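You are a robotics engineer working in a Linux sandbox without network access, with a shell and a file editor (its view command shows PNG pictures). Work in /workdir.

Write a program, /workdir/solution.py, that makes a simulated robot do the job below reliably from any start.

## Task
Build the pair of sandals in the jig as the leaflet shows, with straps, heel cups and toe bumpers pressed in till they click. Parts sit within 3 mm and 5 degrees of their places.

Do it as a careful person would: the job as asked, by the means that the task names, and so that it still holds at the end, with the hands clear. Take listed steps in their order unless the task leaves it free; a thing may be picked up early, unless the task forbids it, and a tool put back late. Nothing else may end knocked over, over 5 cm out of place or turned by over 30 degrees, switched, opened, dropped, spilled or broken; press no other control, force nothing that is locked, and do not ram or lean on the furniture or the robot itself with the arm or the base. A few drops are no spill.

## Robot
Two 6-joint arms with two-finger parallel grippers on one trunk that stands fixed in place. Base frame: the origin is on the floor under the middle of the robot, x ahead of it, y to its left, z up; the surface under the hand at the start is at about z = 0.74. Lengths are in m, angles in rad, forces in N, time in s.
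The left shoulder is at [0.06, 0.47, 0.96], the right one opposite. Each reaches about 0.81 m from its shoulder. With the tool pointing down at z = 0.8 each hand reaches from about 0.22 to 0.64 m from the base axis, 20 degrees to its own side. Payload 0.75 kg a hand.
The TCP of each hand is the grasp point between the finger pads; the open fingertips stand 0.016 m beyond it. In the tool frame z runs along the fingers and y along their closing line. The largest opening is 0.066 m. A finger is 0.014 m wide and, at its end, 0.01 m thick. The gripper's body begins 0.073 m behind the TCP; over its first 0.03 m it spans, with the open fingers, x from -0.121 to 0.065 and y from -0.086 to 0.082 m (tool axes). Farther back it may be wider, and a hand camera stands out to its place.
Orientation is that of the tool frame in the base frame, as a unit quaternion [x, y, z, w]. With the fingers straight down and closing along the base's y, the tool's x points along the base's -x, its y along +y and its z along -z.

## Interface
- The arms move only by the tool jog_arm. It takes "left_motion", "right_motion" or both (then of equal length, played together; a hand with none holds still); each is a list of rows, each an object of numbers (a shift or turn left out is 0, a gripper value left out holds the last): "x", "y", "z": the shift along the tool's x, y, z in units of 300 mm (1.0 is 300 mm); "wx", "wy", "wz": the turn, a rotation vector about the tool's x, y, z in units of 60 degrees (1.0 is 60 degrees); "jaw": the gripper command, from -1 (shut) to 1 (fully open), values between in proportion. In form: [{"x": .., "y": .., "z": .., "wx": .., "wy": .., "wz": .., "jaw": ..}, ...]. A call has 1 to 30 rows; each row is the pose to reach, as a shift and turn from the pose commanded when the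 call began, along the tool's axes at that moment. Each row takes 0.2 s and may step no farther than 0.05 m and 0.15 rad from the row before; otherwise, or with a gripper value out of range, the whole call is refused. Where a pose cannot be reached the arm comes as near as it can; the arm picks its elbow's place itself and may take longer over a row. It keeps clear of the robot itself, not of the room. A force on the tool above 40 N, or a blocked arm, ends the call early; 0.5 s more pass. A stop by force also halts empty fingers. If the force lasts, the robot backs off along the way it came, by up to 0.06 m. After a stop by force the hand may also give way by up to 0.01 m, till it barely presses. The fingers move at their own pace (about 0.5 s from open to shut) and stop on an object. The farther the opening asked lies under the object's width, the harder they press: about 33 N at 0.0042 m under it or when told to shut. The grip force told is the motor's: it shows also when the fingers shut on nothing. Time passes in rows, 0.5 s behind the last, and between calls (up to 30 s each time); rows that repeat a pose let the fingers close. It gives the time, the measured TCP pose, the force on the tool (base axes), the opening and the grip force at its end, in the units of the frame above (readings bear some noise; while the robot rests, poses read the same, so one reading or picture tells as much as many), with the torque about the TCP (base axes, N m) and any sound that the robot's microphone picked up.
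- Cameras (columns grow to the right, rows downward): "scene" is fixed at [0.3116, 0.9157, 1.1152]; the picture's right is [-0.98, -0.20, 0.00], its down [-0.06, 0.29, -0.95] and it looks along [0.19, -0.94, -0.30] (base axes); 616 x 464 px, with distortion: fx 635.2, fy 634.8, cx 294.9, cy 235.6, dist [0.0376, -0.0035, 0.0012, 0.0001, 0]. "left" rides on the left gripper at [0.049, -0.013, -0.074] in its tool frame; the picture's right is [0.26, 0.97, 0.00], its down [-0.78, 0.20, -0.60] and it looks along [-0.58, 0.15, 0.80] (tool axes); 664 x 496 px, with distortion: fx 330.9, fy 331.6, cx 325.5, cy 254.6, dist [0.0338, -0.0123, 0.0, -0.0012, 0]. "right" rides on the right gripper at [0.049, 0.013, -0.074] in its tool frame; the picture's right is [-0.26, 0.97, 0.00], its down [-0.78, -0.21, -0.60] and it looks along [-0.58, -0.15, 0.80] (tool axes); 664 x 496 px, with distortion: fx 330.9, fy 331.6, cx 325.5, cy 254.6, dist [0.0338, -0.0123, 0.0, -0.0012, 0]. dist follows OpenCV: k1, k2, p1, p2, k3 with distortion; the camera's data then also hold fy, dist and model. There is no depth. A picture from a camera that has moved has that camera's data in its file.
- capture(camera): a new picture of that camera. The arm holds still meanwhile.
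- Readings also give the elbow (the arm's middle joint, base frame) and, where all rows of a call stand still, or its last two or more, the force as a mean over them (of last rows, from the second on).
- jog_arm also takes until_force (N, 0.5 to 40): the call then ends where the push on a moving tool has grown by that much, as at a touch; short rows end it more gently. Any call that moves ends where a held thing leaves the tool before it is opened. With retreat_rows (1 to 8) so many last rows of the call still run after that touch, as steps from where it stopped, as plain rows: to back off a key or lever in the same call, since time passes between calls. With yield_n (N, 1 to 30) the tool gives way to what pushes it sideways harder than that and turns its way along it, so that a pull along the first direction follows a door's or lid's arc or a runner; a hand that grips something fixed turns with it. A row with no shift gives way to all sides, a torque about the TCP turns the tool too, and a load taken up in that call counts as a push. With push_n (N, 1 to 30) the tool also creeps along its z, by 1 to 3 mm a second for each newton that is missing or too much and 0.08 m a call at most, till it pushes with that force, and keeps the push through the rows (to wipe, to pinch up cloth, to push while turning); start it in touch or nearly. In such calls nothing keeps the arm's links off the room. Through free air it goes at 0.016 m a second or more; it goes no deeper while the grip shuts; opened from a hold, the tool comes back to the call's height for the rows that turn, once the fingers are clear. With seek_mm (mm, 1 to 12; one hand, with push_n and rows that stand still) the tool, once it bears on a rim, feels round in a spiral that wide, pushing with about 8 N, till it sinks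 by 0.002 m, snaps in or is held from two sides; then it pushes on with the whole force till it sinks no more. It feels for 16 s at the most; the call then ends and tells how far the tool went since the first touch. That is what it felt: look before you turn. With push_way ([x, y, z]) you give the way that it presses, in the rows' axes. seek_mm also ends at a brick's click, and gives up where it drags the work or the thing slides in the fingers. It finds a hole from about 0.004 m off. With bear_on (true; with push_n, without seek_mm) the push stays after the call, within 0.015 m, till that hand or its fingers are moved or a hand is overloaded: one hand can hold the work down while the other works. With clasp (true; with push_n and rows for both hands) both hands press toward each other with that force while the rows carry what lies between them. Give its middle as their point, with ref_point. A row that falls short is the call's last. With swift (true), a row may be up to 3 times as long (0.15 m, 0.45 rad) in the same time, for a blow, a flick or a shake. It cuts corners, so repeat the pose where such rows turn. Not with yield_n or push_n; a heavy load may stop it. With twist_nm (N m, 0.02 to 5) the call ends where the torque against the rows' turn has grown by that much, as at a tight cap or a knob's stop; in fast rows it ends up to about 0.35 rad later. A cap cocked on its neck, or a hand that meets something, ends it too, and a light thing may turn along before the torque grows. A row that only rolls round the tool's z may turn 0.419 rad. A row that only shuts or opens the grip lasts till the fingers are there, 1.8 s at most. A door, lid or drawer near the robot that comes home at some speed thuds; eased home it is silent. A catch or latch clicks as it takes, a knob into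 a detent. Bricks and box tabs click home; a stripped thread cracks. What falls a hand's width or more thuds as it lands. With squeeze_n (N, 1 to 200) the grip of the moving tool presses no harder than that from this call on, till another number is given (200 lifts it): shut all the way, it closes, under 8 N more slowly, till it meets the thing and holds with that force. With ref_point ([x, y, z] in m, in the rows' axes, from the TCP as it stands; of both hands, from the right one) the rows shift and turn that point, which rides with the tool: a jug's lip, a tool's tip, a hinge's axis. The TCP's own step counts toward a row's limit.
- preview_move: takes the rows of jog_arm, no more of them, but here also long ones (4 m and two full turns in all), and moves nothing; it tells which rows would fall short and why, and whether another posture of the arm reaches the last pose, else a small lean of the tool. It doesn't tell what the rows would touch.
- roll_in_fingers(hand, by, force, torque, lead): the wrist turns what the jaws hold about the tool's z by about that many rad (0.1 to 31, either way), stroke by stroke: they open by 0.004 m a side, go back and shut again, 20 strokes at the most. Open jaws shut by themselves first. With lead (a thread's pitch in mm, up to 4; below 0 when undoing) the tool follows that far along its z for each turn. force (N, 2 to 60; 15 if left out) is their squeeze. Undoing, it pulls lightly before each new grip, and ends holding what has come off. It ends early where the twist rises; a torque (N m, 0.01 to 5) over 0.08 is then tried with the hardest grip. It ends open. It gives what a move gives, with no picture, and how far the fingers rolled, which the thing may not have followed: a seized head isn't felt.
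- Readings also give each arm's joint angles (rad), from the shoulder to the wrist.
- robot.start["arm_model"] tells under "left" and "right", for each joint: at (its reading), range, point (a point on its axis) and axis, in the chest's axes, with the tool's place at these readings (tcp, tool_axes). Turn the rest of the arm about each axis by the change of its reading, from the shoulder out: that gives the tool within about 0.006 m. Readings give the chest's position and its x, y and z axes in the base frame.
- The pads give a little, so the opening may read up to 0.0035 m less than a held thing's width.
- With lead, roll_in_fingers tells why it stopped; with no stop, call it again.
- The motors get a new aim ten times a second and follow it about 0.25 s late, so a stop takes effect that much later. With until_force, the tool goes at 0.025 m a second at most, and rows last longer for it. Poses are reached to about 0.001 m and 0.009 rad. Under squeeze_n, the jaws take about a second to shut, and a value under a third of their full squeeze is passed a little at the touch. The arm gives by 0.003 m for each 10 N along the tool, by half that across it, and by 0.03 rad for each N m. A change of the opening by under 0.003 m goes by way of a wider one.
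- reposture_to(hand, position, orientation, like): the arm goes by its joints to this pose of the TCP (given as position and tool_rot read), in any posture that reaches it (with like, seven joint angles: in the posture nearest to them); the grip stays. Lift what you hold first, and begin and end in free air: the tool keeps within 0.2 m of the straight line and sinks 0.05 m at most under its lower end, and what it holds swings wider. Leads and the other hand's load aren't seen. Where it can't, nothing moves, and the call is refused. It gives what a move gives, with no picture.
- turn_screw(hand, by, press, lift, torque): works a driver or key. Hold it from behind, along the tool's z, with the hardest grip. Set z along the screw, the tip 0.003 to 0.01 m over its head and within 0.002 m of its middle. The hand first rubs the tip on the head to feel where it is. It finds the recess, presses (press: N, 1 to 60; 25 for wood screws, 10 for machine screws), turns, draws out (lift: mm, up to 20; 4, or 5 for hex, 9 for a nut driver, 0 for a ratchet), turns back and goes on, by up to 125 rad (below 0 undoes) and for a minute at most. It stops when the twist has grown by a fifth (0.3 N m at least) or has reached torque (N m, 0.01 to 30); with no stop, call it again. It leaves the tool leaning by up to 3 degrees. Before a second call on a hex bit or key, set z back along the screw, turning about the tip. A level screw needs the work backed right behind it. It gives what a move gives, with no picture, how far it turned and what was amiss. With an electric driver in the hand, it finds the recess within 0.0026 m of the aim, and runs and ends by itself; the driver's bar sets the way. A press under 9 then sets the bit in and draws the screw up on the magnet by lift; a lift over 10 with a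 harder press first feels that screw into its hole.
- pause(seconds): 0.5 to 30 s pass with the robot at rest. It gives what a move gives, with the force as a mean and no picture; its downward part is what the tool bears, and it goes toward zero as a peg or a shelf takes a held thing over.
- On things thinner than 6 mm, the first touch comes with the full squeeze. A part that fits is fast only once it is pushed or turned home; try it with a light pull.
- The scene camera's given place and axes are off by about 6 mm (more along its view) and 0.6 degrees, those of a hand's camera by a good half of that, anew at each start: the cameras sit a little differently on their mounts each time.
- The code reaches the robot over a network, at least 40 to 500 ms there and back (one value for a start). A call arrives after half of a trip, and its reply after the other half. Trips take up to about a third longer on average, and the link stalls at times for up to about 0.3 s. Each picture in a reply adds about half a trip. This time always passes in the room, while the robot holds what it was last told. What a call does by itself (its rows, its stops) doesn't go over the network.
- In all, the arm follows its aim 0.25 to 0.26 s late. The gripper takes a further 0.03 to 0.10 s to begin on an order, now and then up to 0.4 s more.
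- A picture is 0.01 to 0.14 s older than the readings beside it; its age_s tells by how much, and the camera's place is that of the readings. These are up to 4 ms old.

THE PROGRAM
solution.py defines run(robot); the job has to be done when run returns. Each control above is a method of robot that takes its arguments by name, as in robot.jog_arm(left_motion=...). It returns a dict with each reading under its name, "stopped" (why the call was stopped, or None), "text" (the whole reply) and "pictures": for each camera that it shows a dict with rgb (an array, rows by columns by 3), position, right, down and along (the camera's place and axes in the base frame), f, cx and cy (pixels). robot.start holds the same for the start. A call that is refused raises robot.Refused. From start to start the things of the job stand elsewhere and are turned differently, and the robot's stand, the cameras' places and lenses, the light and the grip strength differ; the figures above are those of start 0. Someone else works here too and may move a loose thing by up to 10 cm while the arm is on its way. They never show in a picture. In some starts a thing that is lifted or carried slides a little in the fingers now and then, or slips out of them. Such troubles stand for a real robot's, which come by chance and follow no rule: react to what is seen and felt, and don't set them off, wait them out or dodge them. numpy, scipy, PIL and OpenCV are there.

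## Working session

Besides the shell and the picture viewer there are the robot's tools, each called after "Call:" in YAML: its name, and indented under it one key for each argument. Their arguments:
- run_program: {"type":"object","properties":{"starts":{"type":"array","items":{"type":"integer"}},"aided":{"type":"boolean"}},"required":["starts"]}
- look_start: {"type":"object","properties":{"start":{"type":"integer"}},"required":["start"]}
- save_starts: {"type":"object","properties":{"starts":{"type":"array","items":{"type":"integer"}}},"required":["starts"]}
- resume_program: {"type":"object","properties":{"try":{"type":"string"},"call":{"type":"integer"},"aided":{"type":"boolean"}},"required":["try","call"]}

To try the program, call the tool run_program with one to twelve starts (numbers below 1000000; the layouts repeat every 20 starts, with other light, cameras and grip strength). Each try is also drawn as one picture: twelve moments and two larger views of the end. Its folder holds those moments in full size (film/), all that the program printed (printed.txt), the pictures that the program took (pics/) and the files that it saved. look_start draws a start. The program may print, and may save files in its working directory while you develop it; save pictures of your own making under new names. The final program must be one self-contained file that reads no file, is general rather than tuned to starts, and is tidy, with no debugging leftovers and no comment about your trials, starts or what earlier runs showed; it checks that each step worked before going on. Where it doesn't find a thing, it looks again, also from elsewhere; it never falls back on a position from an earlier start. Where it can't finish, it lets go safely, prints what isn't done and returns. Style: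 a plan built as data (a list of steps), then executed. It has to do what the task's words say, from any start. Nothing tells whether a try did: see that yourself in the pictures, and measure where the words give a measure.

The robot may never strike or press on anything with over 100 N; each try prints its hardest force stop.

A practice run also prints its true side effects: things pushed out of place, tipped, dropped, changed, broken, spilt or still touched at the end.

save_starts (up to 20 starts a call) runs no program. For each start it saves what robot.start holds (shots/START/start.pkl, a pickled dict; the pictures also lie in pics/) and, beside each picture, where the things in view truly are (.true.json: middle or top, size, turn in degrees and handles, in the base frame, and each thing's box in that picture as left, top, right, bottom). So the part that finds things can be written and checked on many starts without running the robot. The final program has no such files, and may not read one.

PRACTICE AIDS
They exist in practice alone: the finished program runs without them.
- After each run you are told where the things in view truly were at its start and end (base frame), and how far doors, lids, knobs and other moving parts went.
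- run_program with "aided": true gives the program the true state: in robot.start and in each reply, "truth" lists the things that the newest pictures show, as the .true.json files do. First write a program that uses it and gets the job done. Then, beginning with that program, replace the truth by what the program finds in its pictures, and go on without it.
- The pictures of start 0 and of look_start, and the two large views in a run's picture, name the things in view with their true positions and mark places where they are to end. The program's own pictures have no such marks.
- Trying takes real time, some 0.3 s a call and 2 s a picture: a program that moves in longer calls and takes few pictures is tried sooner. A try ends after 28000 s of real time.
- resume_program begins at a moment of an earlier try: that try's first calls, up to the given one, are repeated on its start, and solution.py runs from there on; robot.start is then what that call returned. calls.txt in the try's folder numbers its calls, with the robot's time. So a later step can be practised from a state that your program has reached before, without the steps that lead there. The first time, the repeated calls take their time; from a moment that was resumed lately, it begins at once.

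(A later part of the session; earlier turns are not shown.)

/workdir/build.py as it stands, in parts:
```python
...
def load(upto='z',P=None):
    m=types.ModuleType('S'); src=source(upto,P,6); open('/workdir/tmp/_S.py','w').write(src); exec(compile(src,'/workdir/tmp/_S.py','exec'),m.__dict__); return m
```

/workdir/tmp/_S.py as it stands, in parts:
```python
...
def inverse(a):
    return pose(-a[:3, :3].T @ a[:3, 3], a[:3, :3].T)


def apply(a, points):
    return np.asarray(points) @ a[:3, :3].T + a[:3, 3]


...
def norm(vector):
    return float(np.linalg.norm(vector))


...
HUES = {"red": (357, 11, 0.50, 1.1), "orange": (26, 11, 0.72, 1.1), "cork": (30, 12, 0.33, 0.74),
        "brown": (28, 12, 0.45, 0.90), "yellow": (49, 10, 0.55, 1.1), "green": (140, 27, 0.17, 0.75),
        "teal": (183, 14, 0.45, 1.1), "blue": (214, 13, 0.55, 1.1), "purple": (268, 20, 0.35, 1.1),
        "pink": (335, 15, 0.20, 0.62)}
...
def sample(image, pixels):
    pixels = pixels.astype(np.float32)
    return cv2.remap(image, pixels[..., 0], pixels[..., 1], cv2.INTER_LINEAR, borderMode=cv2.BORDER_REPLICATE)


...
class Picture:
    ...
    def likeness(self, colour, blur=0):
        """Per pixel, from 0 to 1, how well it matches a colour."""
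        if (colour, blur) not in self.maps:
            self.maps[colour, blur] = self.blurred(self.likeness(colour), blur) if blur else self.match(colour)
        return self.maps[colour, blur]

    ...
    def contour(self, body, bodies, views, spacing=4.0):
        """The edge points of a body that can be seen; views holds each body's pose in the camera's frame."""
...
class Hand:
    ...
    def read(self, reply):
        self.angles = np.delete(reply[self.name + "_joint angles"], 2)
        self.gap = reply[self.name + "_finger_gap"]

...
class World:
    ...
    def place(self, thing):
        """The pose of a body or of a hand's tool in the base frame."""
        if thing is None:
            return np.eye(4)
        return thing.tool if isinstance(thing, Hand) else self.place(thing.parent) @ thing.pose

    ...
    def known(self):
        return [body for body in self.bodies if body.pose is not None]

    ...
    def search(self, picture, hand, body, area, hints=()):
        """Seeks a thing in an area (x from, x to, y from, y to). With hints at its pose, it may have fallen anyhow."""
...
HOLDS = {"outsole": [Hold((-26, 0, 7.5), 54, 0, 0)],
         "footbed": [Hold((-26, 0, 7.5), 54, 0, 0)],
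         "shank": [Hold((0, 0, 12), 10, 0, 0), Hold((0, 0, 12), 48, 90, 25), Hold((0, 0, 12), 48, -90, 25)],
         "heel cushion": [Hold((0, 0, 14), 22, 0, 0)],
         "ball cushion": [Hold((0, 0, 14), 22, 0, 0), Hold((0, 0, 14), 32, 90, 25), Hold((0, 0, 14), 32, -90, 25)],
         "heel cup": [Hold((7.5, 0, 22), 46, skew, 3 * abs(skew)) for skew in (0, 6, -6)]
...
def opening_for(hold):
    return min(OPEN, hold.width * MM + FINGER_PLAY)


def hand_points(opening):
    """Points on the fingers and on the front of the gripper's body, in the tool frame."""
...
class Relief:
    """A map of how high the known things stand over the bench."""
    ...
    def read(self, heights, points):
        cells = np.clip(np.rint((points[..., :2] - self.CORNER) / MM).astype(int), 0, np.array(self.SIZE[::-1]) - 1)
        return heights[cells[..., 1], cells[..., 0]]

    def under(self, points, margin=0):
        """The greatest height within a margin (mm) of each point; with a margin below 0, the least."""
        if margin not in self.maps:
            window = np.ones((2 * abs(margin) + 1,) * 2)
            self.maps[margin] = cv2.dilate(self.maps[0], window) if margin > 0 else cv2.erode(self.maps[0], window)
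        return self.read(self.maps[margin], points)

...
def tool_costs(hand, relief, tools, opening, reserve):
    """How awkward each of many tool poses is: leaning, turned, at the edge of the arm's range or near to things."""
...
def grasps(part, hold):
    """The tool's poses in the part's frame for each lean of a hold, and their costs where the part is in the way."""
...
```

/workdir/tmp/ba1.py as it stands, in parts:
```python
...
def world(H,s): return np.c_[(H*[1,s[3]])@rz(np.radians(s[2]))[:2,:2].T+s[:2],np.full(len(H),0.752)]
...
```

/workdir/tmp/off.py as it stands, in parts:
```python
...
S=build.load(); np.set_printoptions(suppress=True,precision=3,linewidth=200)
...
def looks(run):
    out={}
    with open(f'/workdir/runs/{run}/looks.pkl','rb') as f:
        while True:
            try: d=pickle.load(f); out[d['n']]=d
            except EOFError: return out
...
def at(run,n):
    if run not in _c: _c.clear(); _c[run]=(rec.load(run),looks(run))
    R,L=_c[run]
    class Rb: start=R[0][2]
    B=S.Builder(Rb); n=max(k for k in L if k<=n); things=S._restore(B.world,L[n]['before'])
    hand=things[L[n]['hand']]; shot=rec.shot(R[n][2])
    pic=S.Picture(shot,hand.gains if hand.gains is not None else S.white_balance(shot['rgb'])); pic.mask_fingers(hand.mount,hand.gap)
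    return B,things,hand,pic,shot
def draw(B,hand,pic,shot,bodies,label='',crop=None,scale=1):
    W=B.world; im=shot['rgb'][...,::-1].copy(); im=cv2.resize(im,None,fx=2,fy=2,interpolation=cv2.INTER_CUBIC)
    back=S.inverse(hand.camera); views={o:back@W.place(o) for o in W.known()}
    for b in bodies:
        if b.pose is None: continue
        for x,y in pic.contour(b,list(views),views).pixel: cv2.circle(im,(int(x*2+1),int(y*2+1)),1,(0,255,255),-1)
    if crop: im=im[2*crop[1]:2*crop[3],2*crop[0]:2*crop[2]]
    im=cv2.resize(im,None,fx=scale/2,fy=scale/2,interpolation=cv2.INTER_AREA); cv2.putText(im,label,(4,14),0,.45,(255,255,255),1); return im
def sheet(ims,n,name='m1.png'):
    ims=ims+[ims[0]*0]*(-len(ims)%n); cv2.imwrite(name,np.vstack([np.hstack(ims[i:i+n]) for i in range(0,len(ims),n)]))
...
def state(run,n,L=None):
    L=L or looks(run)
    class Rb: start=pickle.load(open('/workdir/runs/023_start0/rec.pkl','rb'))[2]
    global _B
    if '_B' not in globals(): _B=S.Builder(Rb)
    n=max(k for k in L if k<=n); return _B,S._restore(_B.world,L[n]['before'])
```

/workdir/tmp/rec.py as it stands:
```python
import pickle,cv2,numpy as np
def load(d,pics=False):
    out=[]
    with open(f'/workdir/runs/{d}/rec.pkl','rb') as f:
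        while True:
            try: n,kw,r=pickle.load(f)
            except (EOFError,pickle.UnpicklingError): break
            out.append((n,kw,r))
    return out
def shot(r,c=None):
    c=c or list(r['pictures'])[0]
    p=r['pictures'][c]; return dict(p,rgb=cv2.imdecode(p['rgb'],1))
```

```bash
cd /workdir && cat src/d_picture.py; cat dev.py
```

```text
# ---------------------------------------------------------------- pictures

HUES = {"red": (357, 11, 0.50, 1.1), "orange": (26, 11, 0.72, 1.1), "cork": (30, 12, 0.33, 0.74),
        "brown": (28, 12, 0.45, 0.90), "yellow": (49, 10, 0.55, 1.1), "green": (140, 27, 0.17, 0.75),
        "teal": (183, 14, 0.45, 1.1), "blue": (214, 13, 0.55, 1.1), "purple": (268, 20, 0.35, 1.1),
        "pink": (335, 15, 0.20, 0.62)}
FINGER = [(8.9, 0.47, 16.5), (-1.0, 0.02, 15.3), (19.2, 25.2, -37.0), (-26.1, 6.9, -55.0),
          (24.0, 5.0, -48.0), (24.0, 75.0, -48.0)]
Contour = namedtuple("Contour", "point pixel across colour rim doubt")


def ramp(value, zero, one):
    return np.clip((value - zero) / (one - zero), 0, 1)


def sample(image, pixels):
    pixels = pixels.astype(np.float32)
    return cv2.remap(image, pixels[..., 0], pixels[..., 1], cv2.INTER_LINEAR, borderMode=cv2.BORDER_REPLICATE)


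def white_balance(rgb):
    """Gains that make the bench, the commonest nearly grey surface, grey."""
    pixels = rgb[::3, ::3].reshape(-1, 3).astype(float)
    pixels = pixels[(pixels.min(1) > 70) & (pixels.max(1) < 245)]
    gains = np.ones(3)
    for limit in (0.25, 0.12, 0.06):
        balanced = pixels * gains
        grey = pixels[np.ptp(balanced, axis=1) < limit * balanced.max(1)]
        if len(grey) > 100:
            gains = 1 / np.median(grey / grey.mean(1, keepdims=True), 0)
    return gains


def finger_points(gap, side):
    """Corners of one finger in the tool frame: tip (2), outer edge, inner edge, knuckle (2)."""
    return (np.array(FINGER) * MM + [0, gap / 2, 0]) * [1, side, 1]


class Picture:
    def __init__(self, shot, gains):
        self.focus = np.array([shot["f"], shot.get("fy", shot["f"])])
        self.centre = np.array([shot["cx"], shot["cy"]])
        self.distortion = np.array(shot.get("dist", np.zeros(5)), float)
        self.rgb = cv2.GaussianBlur(np.float32(shot["rgb"] * gains), (0, 0), 0.6)
        self.size = np.array(self.rgb.shape[1::-1])
        self.hue, self.saturation, self.value = cv2.split(cv2.cvtColor(self.rgb, cv2.COLOR_RGB2HSV))
        light = self.rgb @ np.float32([0.3, 0.55, 0.15])
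        self.channels = np.dstack([light, self.rgb[..., 0] - light, self.rgb[..., 2] - light])
        self.seen = set()
        self.unmask()

    def unmask(self):
        self.clear, self.maps = np.ones(self.hue.shape, np.float32), {}

    def project(self, points):
        """Pixels of points in the camera's frame."""
        flat = points[..., :2] / np.maximum(points[..., 2:], 1e-3)
        flat = flat / np.maximum(1, np.linalg.norm(flat, axis=-1, keepdims=True) / 2.2)
        k1, k2, p1, p2, k3 = self.distortion
        x, y = flat[..., 0], flat[..., 1]
        r = np.minimum(x * x + y * y, 2.0)
        skew = np.stack([2 * p1 * x * y + p2 * (r + 2 * x * x), p1 * (r + 2 * y * y) + 2 * p2 * x * y], -1)
        return (flat * (1 + r * (k1 + r * (k2 + r * k3)))[..., None] + skew) * self.focus + self.centre

    def slopes(self, points):
        """How the pixels of points change with the points: n x 2 x 3."""
        out = np.zeros((len(points), 2, 3))
        out[:, 0, 0] = out[:, 1, 1] = 1
        out[:, :, 2] = -points[:, :2] / points[:, 2:]
        return out * self.focus[:, None] / points[:, 2:, None]

    def mask_fingers(self, mount, gap):
        covered = np.zeros(self.clear.shape, np.uint8)
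        for side in (1, -1):
            corners = apply(inverse(mount), finger_points(gap, side))
            for chosen in ((0, 1, 2, 3), (1, 3, 4, 5)):
                ends = corners[list(chosen)]
                points = np.concatenate([np.linspace(a, b, 12) for a, b in itertools.combinations(ends, 2)])
                cv2.fillConvexPoly(covered, cv2.convexHull(np.int32(self.project(points))), 1)
        self.clear = np.float32(1 - cv2.dilate(covered, np.ones((7, 7), np.uint8)))
        self.clear[[0, 1, -2, -1]] = self.clear[:, [0, 1, -2, -1]] = 0
        self.maps = {}

    def likeness(self, colour, blur=0):
        """Per pixel, from 0 to 1, how well it matches a colour."""
        if (colour, blur) not in self.maps:
            self.maps[colour, blur] = self.blurred(self.likeness(colour), blur) if blur else self.match(colour)
        return self.maps[colour, blur]

    def blurred(self, image, blur):
        weight = cv2.GaussianBlur(self.clear, (0, 0), blur)
        return cv2.GaussianBlur(image * self.clear, (0, 0), blur) / np.maximum(weight, 0.05)

    def match(self, colour):
        if colour in HUES:
            hue, spread, least, most = HUES[colour]
            off = abs((self.hue - hue + 180) % 360 - 180)
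            return (ramp(off, 1.4 * spread, 0.8 * spread) * ramp(self.saturation, least - 0.08, least + 0.04)
                    * ramp(self.saturation, most + 0.08, most - 0.02) * ramp(self.value, 12, 30))
        grey = (self.saturation < 0.15) & (self.clear > 0) & (self.value > 70)
        bench = np.median(self.value[grey]) if grey.sum() > 500 else 150
        if colour == "black":
            tint = self.saturation - 3 / (self.value + 1)
            return ramp(self.value, 0.6 * bench, 0.4 * bench) * ramp(tint, 0.22, 0.14)
        pale = ramp(self.saturation, 0.3, 0.17) * ramp(self.value, 40, 65)
        return pale * (ramp(self.value, 0.9 * bench, min(1.3 * bench, 250)) * 0.6 + 0.4) if colour == "white" else pale

    def shows_lone_black(self, points):
        """Tells whether black fills the outline of these points and ends there, as the bench's dark edges do not."""
        inside = np.zeros(self.clear.shape, np.uint8)
        cv2.fillConvexPoly(inside, cv2.convexHull(np.int32(self.project(points))), 1)
        black = np.uint8(self.likeness("black", 1) * self.clear > 0.5)
        labels, area = cv2.connectedComponents(black | inside)[1], np.sum(inside * self.clear)
        beyond = np.isin(labels, labels[inside > 0]) & (inside == 0)
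        return np.sum(black * inside) > 0.5 * area and beyond.sum() < 1.2 * area

    def contour(self, body, bodies, views, spacing=4.0):
        """The edge points of a body that can be seen; views holds each body's pose in the camera's frame."""
        view = views[body]
        eye = inverse(view)[:3, 3]
        distance = max(norm(np.clip(eye, *body.box) - eye), 0.06)
        edges = body.edges(eye, min(spacing * distance / self.focus[0] / MM, 4.0))
        points = apply(view, edges.point)
        pixels = self.project(points)
        keep = np.flatnonzero((points[:, 2] > 0.02) & np.all((pixels > 3) & (pixels < self.size - 4), 1))
        keep = keep[self.clear[pixels[keep, 1].astype(int), pixels[keep, 0].astype(int)] > 0]
        for other in bodies:
            back = inverse(views[other])
            if len(keep) and self.may_hide(other, views[other], points[keep]):
                keep = keep[~other.hides(back[:3, 3], apply(back, points[keep]))]
        slopes = self.slopes(points[keep])
        along, outward = (np.einsum("nij,nj->ni", slopes, vectors[keep] @ view[:3, :3].T)
                          for vectors in (edges.tangent, edges.normal))
        across = unit(along[:, ::-1] * [1, -1])
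        across *= np.where(np.sum(across * outward, 1) < 0, -1, 1)[:, None]
        doubt = np.hypot(0.35, edges.doubt[keep] * self.focus[0] / points[keep, 2])
        return Contour(edges.point[keep], pixels[keep], across, edges.colour[keep], edges.rim[keep], doubt)

    @staticmethod
    def may_hide(body, view, points):
        middle = apply(view, body.middle)
        along = np.clip(points @ middle / np.sum(points * points, 1), 0, 1)
        return np.linalg.norm(along[:, None] * points - middle, axis=1).min() < body.radius

    def find_edges(self, contour, reach):
        """How far (px) along its normal each contour point meets a fitting edge, and how clear that is (0: none)."""
        count = len(contour.pixel)
        if not count:
            return np.zeros(0), np.zeros(0)
        steps = np.arange(-2 * int(reach) - 7, 2 * int(reach) + 8) / 2
        pixels = contour.pixel[:, None] + steps[:, None] * contour.across[:, None]
        profile, clear = sample(self.channels, pixels), sample(self.clear, pixels)
        own = np.zeros(clear.shape, np.float32)
        for colour in set(contour.colour):
            chosen = contour.colour == colour
            own[chosen] = sample(self.likeness(colour), pixels[chosen])

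        def at(values, offset):
            return values[:, 6 + offset:values.shape[1] - 6 + offset]

        change = at(profile, -2) - at(profile, 2)
        tint = np.linalg.norm(change * np.float32([0.5, 1.3, 1.3]), axis=2)
        white, black, peg = (contour.colour[:, None] == colour for colour in ("white", "black", "peg"))
        by_light = white | black | contour.rim[:, None]
        strength = np.where(by_light, np.where(black, -1, 1) * change[..., 0], tint)
        inside, outside = (at(own, -4) + at(own, -6)) / 2, np.minimum(at(own, 4), at(own, 6))
        score = np.sqrt(np.maximum(strength, 0)) * inside * np.where(by_light, 1, 1 - np.where(peg, 0.7, 0.9) * outside)
        score *= (at(clear, -3) > 0.99) & (at(clear, 3) > 0.99) & (strength > 7)
        peak = (strength[:, 1:-1] >= strength[:, :-2]) & (strength[:, 1:-1] > strength[:, 2:])
        places, score = steps[7:-7], score[:, 1:-1] * peak
        best = np.argmax(score * np.exp(-(places / reach) ** 2), 1)
        rows = np.arange(count)
        before, top, after = (strength[rows, best + k] for k in range(3))
        fine = 0.25 * (before - after) / np.minimum(before - 2 * top + after, -1e-3)
        return places[best] + np.clip(fine, -0.25, 0.25), ramp(score[rows, best], 0.8, 4.0)

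    def agreement(self, contour, pixels, blur):
        """For many placings of a contour (m x n x 2), how far its colours lie inside it rather than outside."""
        total = np.zeros(len(pixels))
        for colour in set(contour.colour) - {"peg", "brown"}:
            chosen = contour.colour == colour
            step, at = blur * contour.across[chosen], pixels[:, chosen]
            image = self.likeness(colour, blur * 0.7)
            total += np.sum((sample(image, at - step) - sample(image, at + step)) * sample(self.clear, at), 1)
        return total




# ================= development harness (not part of the final program)
import pickle as _pk, time as _tm, sys as _sys, os as _os, traceback as _tb
_INJECT = @INJECT@
_RESUME = @RESUME@


class _Rec:
    def __init__(self, robot):
        self._r, self.start, self.Refused, self.n, self.t, self.pics = robot, robot.start, robot.Refused, 0, 0, 0
        self.f, self.last, self.truth = open("rec.pkl", "wb"), robot.start, robot.start.get("truth")
        self._dump("start", {}, robot.start)

    def _dump(self, name, kw, r):
        r = dict(r)
        if r.get("pictures"):
            r["pictures"] = {c: dict(p, rgb=cv2.imencode(".png", p["rgb"], [cv2.IMWRITE_PNG_COMPRESSION, 1])[1]) for c, p in r["pictures"].items()}
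        _pk.dump((name, kw, r), self.f); self.f.flush()

    def __getattr__(self, name):
        def call(**kw):
            r = getattr(self._r, name)(**kw)
            self.n += 1; self.t = r.get("time", self.t); self.pics += name == "capture"
            self.last = r if name != "capture" else self.last
            if r.get("stopped") or r.get("heard") or "out of reach" in r["text"]:
                print(f"   !! [{self.n}]", r.get("stopped"), r.get("heard"), "REACH" * ("out of reach" in r["text"]), r.get("left_contact_force"), r.get("right_contact_force"))
            self._dump(name, kw, r)
            return r
        return call


def _note(self, *words):
    print(f"[{self.link.robot.n}]", *[round(w, 4 if w < 0.07 else 2) if isinstance(w, float) else w for w in words], flush=True)


World.note = _note
_name = lambda t: None if t is None else t.name if isinstance(t, Hand) else str(t)


def _state(w):
    return dict(cov=w.covariance.copy(), clicks=w.link.clicks, hands={h.name: dict({k: v for k, v in vars(h).items() if k not in ("link", "load")}, load=_name(h.load)) for h in w.hands.values()},
                bodies={str(x): (_name(x.parent), x.pose, x.askew, x.last_place) for x in w.bodies})


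def _restore(w, st):
    things = {None: None, **{h.name: h for h in w.hands.values()}, **{str(x): x for x in w.bodies}}
    w.covariance, w.link.clicks = st["cov"].copy(), st["clicks"]
    for h in w.hands.values():
        vars(h).update(st["hands"][h.name]); h.load = things[h.load]; h.trim = h.trim.copy()
    for x in w.bodies:
        parent, x.pose, x.askew, x.last_place = st["bodies"][str(x)]; x.parent = things[parent]
    return things


_look, _do, _send, _run = World.look, Builder.do, Hand.send, run
_looks, _drops, _rng = [], {}, np.random.default_rng()


def _look2(self, hand, subject=None, extra=(), distance=0.2):
    _pk.dump(dict(n=self.link.robot.n + 1, before=_state(self), hand=hand.name, subject=_name(subject), extra=extra, distance=distance,
                  caller=_sys._getframe(1).f_code.co_name), _looks[0])
    _looks[0].flush()
    return _look(self, hand, subject, extra, distance)


def _do2(self, step):
    self.world.note("== STEP", step.action, *[a for a in step.arguments if not isinstance(a, dict)])
    return _do(self, step)


def _send2(self, rows, openings=()):
    name = str(self.load)
    if self.load is not None and name in _drops and len(rows) > 2:
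        _drops[name] -= 1
        if _drops[name] < 0:
            del _drops[name]
            rows, load, self.load = rows[:_rng.integers(1, len(rows) + 1)], self.load, None
            print("   !! INJECT", name)
            _send(self, rows + [rows[-1]] * 5, [0] * len(rows) + [min(OPEN, self.gap + 0.012)] * 3)
            self.load, rows, openings = load, [self.command] * 3, ()
    return _send(self, rows, openings)


def _init2(self, robot):
    _init(self, robot)
    if _RESUME:
        import base64, zlib
        first, st = _pk.loads(zlib.decompress(base64.b64decode(_RESUME)))
        _restore(self.world, st)
        del PLAN[:first]


_init = Builder.__init__
World.look, Builder.do, Hand.send, Builder.__init__ = _look2, _do2, _send2, _init2


def run(robot):
    np.set_printoptions(suppress=True, linewidth=200)
    cv2.setNumThreads(1)
    t = _tm.time()
    out, rec = _sys.stdout, _Rec(robot)
    _looks[:] = [open("looks.pkl", "wb")]
    _drops.clear()
    for kinds, count in _INJECT:
        for name in _rng.choice([s + k for k in kinds for s in ("left ", "right ")], count, replace=False):
            _drops[str(name)] = _rng.integers(1, 5) if name.split(" ", 1)[1] in SOCKETS else _rng.integers(0, 3)
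    _sys.stdout = open("log.txt", "w")
    try:
        _run(rec)
    except BaseException:
        _tb.print_exc(file=_sys.stdout)
        print("CRASH", _tb.format_exc()[-300:], file=out)
    _sys.stdout.close()
    _sys.stdout = out
    print(*[l.strip()[:60] for l in open("log.txt") if l.startswith(("Trouble", "Not done", "Both"))][-6:])
    print("calls", rec.n, "pics", rec.pics, "real", round(_tm.time() - t), "cpu", round(_tm.process_time()))
```

```bash
cd /workdir && sed -n 1,145p src/c_models.py | grep -n -A14 "def part_prisms\|def jig_prisms" | cut -c1-150 | head -70; cat > tmp/d78.py <<'E'
from off import *
B,T=state('033_start78',161)
W=B.world; part=T['left ball cushion']; hand=T['left']
print(W.place(part)); rel=S.Relief(W,[part])
for hold in S.HOLDS[part.kind][1:]:
    tools,costs=S.grasps(part,hold)
    for i,(tilt,sh) in enumerate(S.LEANS):
        if tilt%10==0 and abs(tilt)<=70:
            t=W.place(part)@tools[i]
            pts=S.apply(t,S.hand_points(S.opening_for(hold)))
            r=pts[:,2]-rel.under(pts,0); k=np.argmin(r)
            c=S.tool_costs(hand,rel,t[None],S.opening_for(hold),0.012)
            if np.isfinite(c[0]): print(hold.heading,tilt,sh,np.round(t[:3,2],2),round(c[0]),round(r[k]*1000,1),np.round(pts[k],4))
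E
cd tmp && python d78.py
```

```text
57:def part_prisms(kind, side):
58-    """A part's shape. Its origin is under its middle; that of a pegged part is where the pegs begin."""
59-    colour = COLOURS[kind]
60-    if kind in ("outsole", "footbed"):
61-        return sole_prisms(kind, side)
62-    if kind in INSERTS:
63-        height, bevel = (14, 1.27) if kind == "shank" else (20, 1.35)
64-        return [Prism(oblong(0, 0, *INSERTS[kind]), 0, height, colour, (bevel, bevel), doubt=0.2)]
65-    if kind in WALLS:
66-        half, width, height = WALLS[kind]
67-        body = Prism(band(curve(both_halves(half, 1)), width, True), 0, height, colour, (0, 1.97), doubt=0.2)
68-    else:
69-        arch = curve(both_halves(ARCHES[kind], 0))
70-        outline = band(arch, np.interp(arch[:, 1:], (0, arch[:, 1].max()), STRAP_THICKNESS))
71-        body = Prism(outline, -8, 8, colour, (1.13, 1.13), axes=ACROSS, doubt=0.25)
--
76:def jig_prisms():
77-    length, width, height = PLATE
78-    prisms = [Prism(oblong(0, 0, length, width, 8.12), 0, height, "green", (0, 0.5), doubt=0.5)]
79-    loop = resampled(SOLE)
80-    outward = unit(np.roll(loop, -8, 0) - np.roll(loop, 8, 0))[:, ::-1] * [1, -1]
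81-    line = loop + outward * (RIB_GAP + RIB_WIDTH / 2)
82-    for chosen in (loop[:, 0] < RIB_ENDS[0], loop[:, 0] > RIB_ENDS[1]):
83-        start = np.argmax(chosen & ~np.roll(chosen, 1))
84-        rib = band(np.roll(line, -start, 0)[:chosen.sum():4], RIB_WIDTH) + NEST
85-        prisms += [Prism(rib * [1, side], height, height + RIB_HEIGHT, "grey", (0, 1.75)) for side in (1, -1)]
86-    return prisms
87-
88-
89-def rack_prisms():
90-    length, width, height = RACK
[[ 0.989  0.074 -0.13   0.496]
 [ 0.036  0.726  0.687 -0.009]
 [ 0.145 -0.684  0.715  0.757]
 [ 0.     0.     0.     1.   ]]
90 -20 0 [ 0.1  -0.89 -0.44] 1315 -46.4 [0.46  0.141 0.694]
90 -20 3 [ 0.1  -0.89 -0.44] 1315 -45.0 [0.459 0.144 0.695]
90 -10 0 [ 0.11 -0.8  -0.59] 1310 -21.0 [0.456 0.151 0.719]
90 -10 3 [ 0.11 -0.8  -0.59] 1310 -19.2 [0.455 0.153 0.721]
90 0 0 [ 0.13 -0.69 -0.72] 405 -8.0 [0.466 0.001 0.756]
90 0 3 [ 0.13 -0.69 -0.72] 405 -4.2 [0.465 0.001 0.759]
90 10 0 [ 0.14 -0.55 -0.82] 400 -6.3 [0.466 0.    0.757]
90 10 3 [ 0.14 -0.55 -0.82] 400 -3.9 [0.465 0.002 0.76 ]
90 20 0 [ 0.15 -0.4  -0.91] 395 -6.1 [0.465 0.001 0.758]
90 20 3 [ 0.15 -0.4  -0.91] 395 -3.4 [0.465 0.002 0.76 ]
90 30 0 [ 0.15 -0.23 -0.96] 390 -5.8 [0.465 0.002 0.758]
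90 30 3 [ 0.15 -0.23 -0.96] 390 -2.3 [0.465 0.    0.761]
-90 -30 0 [ 0.15 -0.23 -0.96] 357 -5.8 [0.465 0.002 0.758]
-90 -30 3 [ 0.15 -0.23 -0.96] 357 -2.3 [0.465 0.    0.761]
-90 -20 0 [ 0.15 -0.4  -0.91] 362 -6.1 [0.465 0.001 0.758]
-90 -20 3 [ 0.15 -0.4  -0.91] 362 -3.4 [0.465 0.002 0.76 ]
-90 -10 0 [ 0.14 -0.55 -0.82] 367 -6.3 [0.466 0.    0.757]
-90 -10 3 [ 0.14 -0.55 -0.82] 367 -3.9 [0.465 0.002 0.76 ]
-90 0 0 [ 0.13 -0.69 -0.72] 372 -8.0 [0.466 0.001 0.756]
-90 0 3 [ 0.13 -0.69 -0.72] 372 -4.2 [0.465 0.001 0.759]
-90 10 0 [ 0.11 -0.8  -0.59] 377 -8.2 [ 0.466 -0.     0.755]
-90 10 3 [ 0.11 -0.8  -0.59] 377 -6.4 [0.465 0.002 0.757]
-90 20 0 [ 0.1  -0.89 -0.44] 382 -8.1 [ 0.466 -0.002  0.755]
-90 20 3 [ 0.1  -0.89 -0.44] 382 -6.8 [0.466 0.001 0.757]
```

```bash
cd /workdir && cat > tmp/d78b.py <<'E'
from off import *
R=rec.load('033_start78')
for n in range(124,135):
    name,kw,r=R[n]
    if name=='jog_arm':
        m=kw['left_motion']; print(n,len(m),{k:round(v*(300 if k in 'xyz' else 60),2) for k,v in m[-1].items() if k!='jaw'},r['left_position'],r['left_contact_force'],r['left_finger_gap'],r['left_joint angles'])
    else: print(n,name)
E
cd tmp && python d78b.py
```

```text
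124 capture
125 7 {'x': 13.33, 'y': 1.93, 'z': 17.03, 'wx': -0.38, 'wy': 1.01, 'wz': 0.31} [0.4961, 0.0077, 0.7848] [1.9, -0.7, 2.3] 0.021 [0.913, 1.108, 0.0, 0.703, -0.354, 1.105, 0.951]
126 10 {'x': -0.74, 'y': 0.05, 'z': -0.29, 'wx': 0.07, 'wy': 0.04, 'wz': -0.04} [0.4979, 0.007, 0.7837] [-0.6, 0.8, 0.4] 0.021 [0.909, 1.108, 0.0, 0.7, -0.351, 1.103, 0.948]
127 9 {'x': 0.2, 'y': -0.29, 'z': -0.24, 'wx': -0.01, 'wy': 0.04, 'wz': 0.03} [0.4974, 0.0073, 0.7835] [-1.7, 2.3, 0.3] 0.021 [0.909, 1.112, 0.0, 0.695, -0.349, 1.112, 0.949]
128 9 {'x': 0.0, 'y': -0.24, 'z': -0.42, 'wx': 0.06, 'wy': -0.04, 'wz': 0.05} [0.4971, 0.0085, 0.7861] [1.1, -1.0, 1.8] 0.021 [0.909, 1.094, 0.0, 0.726, -0.351, 1.087, 0.949]
129 capture
130 7 {'x': -0.31, 'y': -4.02, 'z': 5.74, 'wx': 0.2, 'wy': -0.34, 'wz': -0.16} [0.4969, 0.005, 0.781] [-8.6, 10.8, 5.9] 0.021 [0.913, 1.133, 0.0, 0.672, -0.354, 1.114, 0.949]
131 10 {'x': -6.56, 'y': 5.29, 'z': -4.9, 'wx': 0.09, 'wy': -0.2, 'wz': -0.69} [0.499, 0.0042, 0.7829] [0.0, 0.3, 1.1] 0.021 [0.913, 1.127, 0.0, 0.679, -0.356, 1.1, 0.949]
132 11 {'x': 6.38, 'y': 2.01, 'z': 6.89, 'wx': -0.54, 'wy': 0.88, 'wz': 0.14} [0.4985, 0.0041, 0.7828] [0.3, -3.1, 4.2] 0.021 [0.911, 1.124, 0.0, 0.684, -0.349, 1.096, 0.949]
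133 17 {'x': -27.78, 'y': -8.18, 'z': -44.15, 'wx': 2.28, 'wy': -2.35, 'wz': -0.64} [0.5017, 0.0005, 0.8071] [2.3, -3.1, -2.6] 0.0397 [0.911, 1.108, 0.0, 0.63, -0.344, 1.159, 0.934]
134 capture
```

```bash
cd /workdir && grep -n "seen 0.3" runs/033_start77/log.txt | head -3; cat > tmp/d77.py <<'E'
from off import *
import re
n=int(re.search(r'\[(\d+)\] seen 0\.3',open('/workdir/runs/033_start77/log.txt').read()).group(1))
B,T,h,p,shot=at('033_start77',n)
part=[b for b in B.world.known() if b.kind.endswith('strap') and b.parent is None][0]; print(part,part.prisms[0].colour)
back=S.inverse(h.camera); views={o:back@B.world.place(o) for o in B.world.known()}
c=p.contour(part,list(views),views)
pin=c.pixel-4*c.across
for name in('hue','saturation','value'):
    v=S.sample(getattr(p,name),pin[None])[0]; print(name,np.percentile(v,[5,25,50,75,95]))
im=draw(B,h,p,shot,[part],scale=1)
like=p.likeness(part.prisms[0].colour)
sheet([im,cv2.cvtColor(np.uint8(like*255),cv2.COLOR_GRAY2BGR)],2)
E
cd tmp && python d77.py
```

```text
241:[401] seen 0.34 [-0.1  0.4  0.   0.   0.   0. ]
246:[417] seen 0.31 [0.  0.1 0.  0.  0.  0. ]
251:[433] seen 0.31 [ 0.  0. -0.  0. -0.  0.]
left middle strap orange
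hue [ 20.891  23.185  25.223  26.891 207.578]
saturation [0.031 0.48  0.632 0.72  0.778]
value [ 83.829 122.251 220.523 236.906 246.95 ]
```

View /workdir/tmp/m1.png

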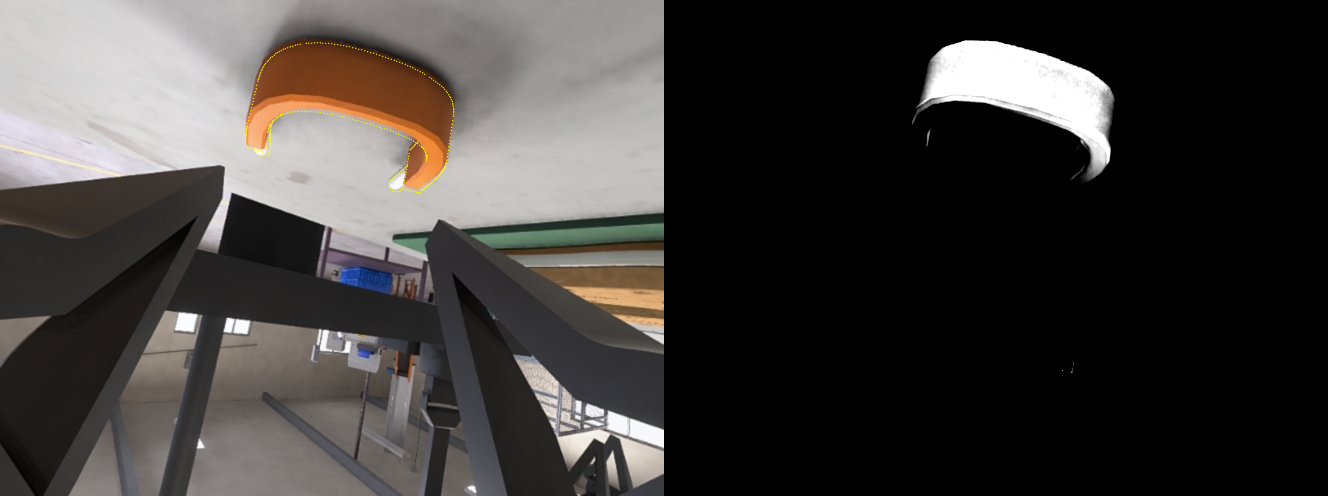

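```bash
cd /workdir && ls runs | grep -c . ; ls -d runs/03[23]_* runs/029_* runs/028_* | head -50; cat > tmp/satv.py <<'E'
from off import *
import glob,os,collections
runs=[os.path.basename(os.path.dirname(f)) for f in sorted(glob.glob('/workdir/runs/0[23]*/looks.pkl'))][-14:]
st=collections.defaultdict(list)
rng=np.random.default_rng(0)
for run in runs:
    try: L=looks(run)
    except Exception as e: print(run,e); continue
    ks=[k for k in L if k>100]
    for n in rng.choice(ks,min(14,len(ks)),replace=False):
        try: B,T,h,p,shot=at(run,int(n))
        except Exception as e: continue
        back=S.inverse(h.camera); views={o:back@B.world.place(o) for o in B.world.known()}
        for b in B.world.known():
            if b.side and np.linalg.norm(views[b][:3,3])<0.22:
                col=b.prisms[0].colour
                if col not in S.HUES: continue
                c=p.contour(b,list(views),views)
                m=c.colour==col
                if m.sum()<20: continue
                pin=(c.pixel-6*c.across)[m]
                H,Sa,V=(S.sample(getattr(p,k),pin[None])[0] for k in('hue','saturation','value'))
                ok=(abs((H-S.HUES[col][0]+180)%360-180)<S.HUES[col][1]*1.2)&(Sa>0.15)
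                st[col].append(np.c_[Sa,V][ok])
for col,a in st.items():
    a=np.vstack(a); print(col,S.HUES[col],len(a))
    for lo,hi in((0,60),(60,120),(120,170),(170,200),(200,220),(220,235),(235,300)):
        m=(a[:,1]>=lo)&(a[:,1]<hi)
        if m.sum()>20: print('   ',lo,hi,m.sum(),np.round(np.percentile(a[m,0],[5,25,50,75,95]),2))
E
cd tmp && time python satv.py
```

```text
175
runs/028_start25
runs/028_start41
runs/028_start42
runs/028_start43
runs/028_start44
runs/028_start46
runs/028_start47
runs/028_start48
runs/028_start49
runs/028_start52
runs/028_start53
runs/028_start54
runs/029_start60
runs/029_start61
runs/029_start62
runs/029_start63
runs/029_start64
runs/029_start65
runs/029_start66
runs/029_start67
runs/029_start68
runs/029_start69
runs/029_start70
runs/029_start73
runs/032_start115
runs/032_start120
runs/033_start74
runs/033_start75
runs/033_start76
runs/033_start77
runs/033_start78
runs/033_start79
pink (335, 15, 0.2, 0.62) 4600
    60 120 893 [0.34 0.41 0.43 0.45 0.47]
    120 170 1674 [0.39 0.42 0.44 0.45 0.47]
    170 200 1199 [0.38 0.42 0.44 0.45 0.45]
    200 220 355 [0.37 0.4  0.42 0.43 0.44]
    220 235 274 [0.34 0.39 0.41 0.42 0.44]
    235 300 202 [0.32 0.37 0.4  0.41 0.43]
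cork (30, 12, 0.33, 0.74) 38248
    0 60 604 [0.48 0.54 0.57 0.62 0.71]
    60 120 8588 [0.44 0.49 0.51 0.52 0.59]
    120 170 21009 [0.45 0.48 0.49 0.5  0.52]
    170 200 5684 [0.45 0.47 0.48 0.49 0.5 ]
    200 220 1278 [0.44 0.46 0.47 0.48 0.5 ]
    220 235 701 [0.45 0.46 0.47 0.47 0.49]
    235 300 384 [0.44 0.45 0.46 0.47 0.48]
red (357, 11, 0.5, 1.1) 7812
    0 60 298 [0.6  0.74 0.78 0.8  0.84]
    60 120 2874 [0.61 0.7  0.74 0.76 0.78]
    120 170 2784 [0.66 0.71 0.73 0.75 0.76]
    170 200 929 [0.67 0.71 0.72 0.73 0.74]
    200 220 413 [0.63 0.71 0.72 0.73 0.74]
    220 235 372 [0.67 0.71 0.71 0.72 0.73]
    235 300 142 [0.54 0.59 0.65 0.7  0.72]
purple (268, 20, 0.35, 1.1) 4969
    0 60 546 [0.46 0.55 0.58 0.6  0.63]
    60 120 2629 [0.45 0.54 0.56 0.58 0.6 ]
    120 170 1483 [0.43 0.5  0.53 0.57 0.58]
    170 200 264 [0.46 0.49 0.52 0.55 0.57]
    200 220 40 [0.48 0.49 0.51 0.52 0.54]
orange (26, 11, 0.72, 1.1) 11684
    0 60 78 [0.68 0.76 0.81 0.85 0.87]
    60 120 2699 [0.7  0.77 0.81 0.86 0.89]
    120 170 4017 [0.71 0.8  0.84 0.86 0.88]
    170 200 1872 [0.7  0.78 0.82 0.84 0.86]
    200 220 1185 [0.71 0.79 0.81 0.84 0.86]
    220 235 896 [0.73 0.79 0.81 0.83 0.84]
    235 300 937 [0.57 0.73 0.78 0.82 0.83]
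yellow (49, 10, 0.55, 1.1) 7196
    0 60 24 [0.72 0.83 0.85 0.86 0.87]
    60 120 1330 [0.69 0.78 0.83 0.86 0.9 ]
    120 170 2651 [0.7  0.78 0.81 0.83 0.86]
    170 200 1510 [0.71 0.77 0.8  0.82 0.84]
    200 220 885 [0.67 0.77 0.79 0.81 0.84]
    220 235 467 [0.69 0.76 0.79 0.81 0.83]
    235 300 329 [0.71 0.75 0.77 0.8  0.82]
teal (183, 14, 0.45, 1.1) 5276
    0 60 424 [0.43 0.61 0.71 0.77 0.83]
    60 120 3951 [0.54 0.64 0.68 0.71 0.74]
    120 170 885 [0.55 0.65 0.68 0.71 0.73]
blue (214, 13, 0.55, 1.1) 1785
    0 60 201 [0.51 0.63 0.73 0.78 0.86]
    60 120 547 [0.59 0.66 0.7  0.74 0.79]
    120 170 533 [0.59 0.69 0.73 0.77 0.8 ]
    170 200 284 [0.56 0.69 0.75 0.76 0.78]
    200 220 126 [0.62 0.71 0.73 0.76 0.78]
    220 235 52 [0.63 0.66 0.73 0.75 0.77]
    235 300 42 [0.71 0.73 0.74 0.75 0.76]
real	1m23.453s
user	1m17.723s
sys	0m2.214s
```

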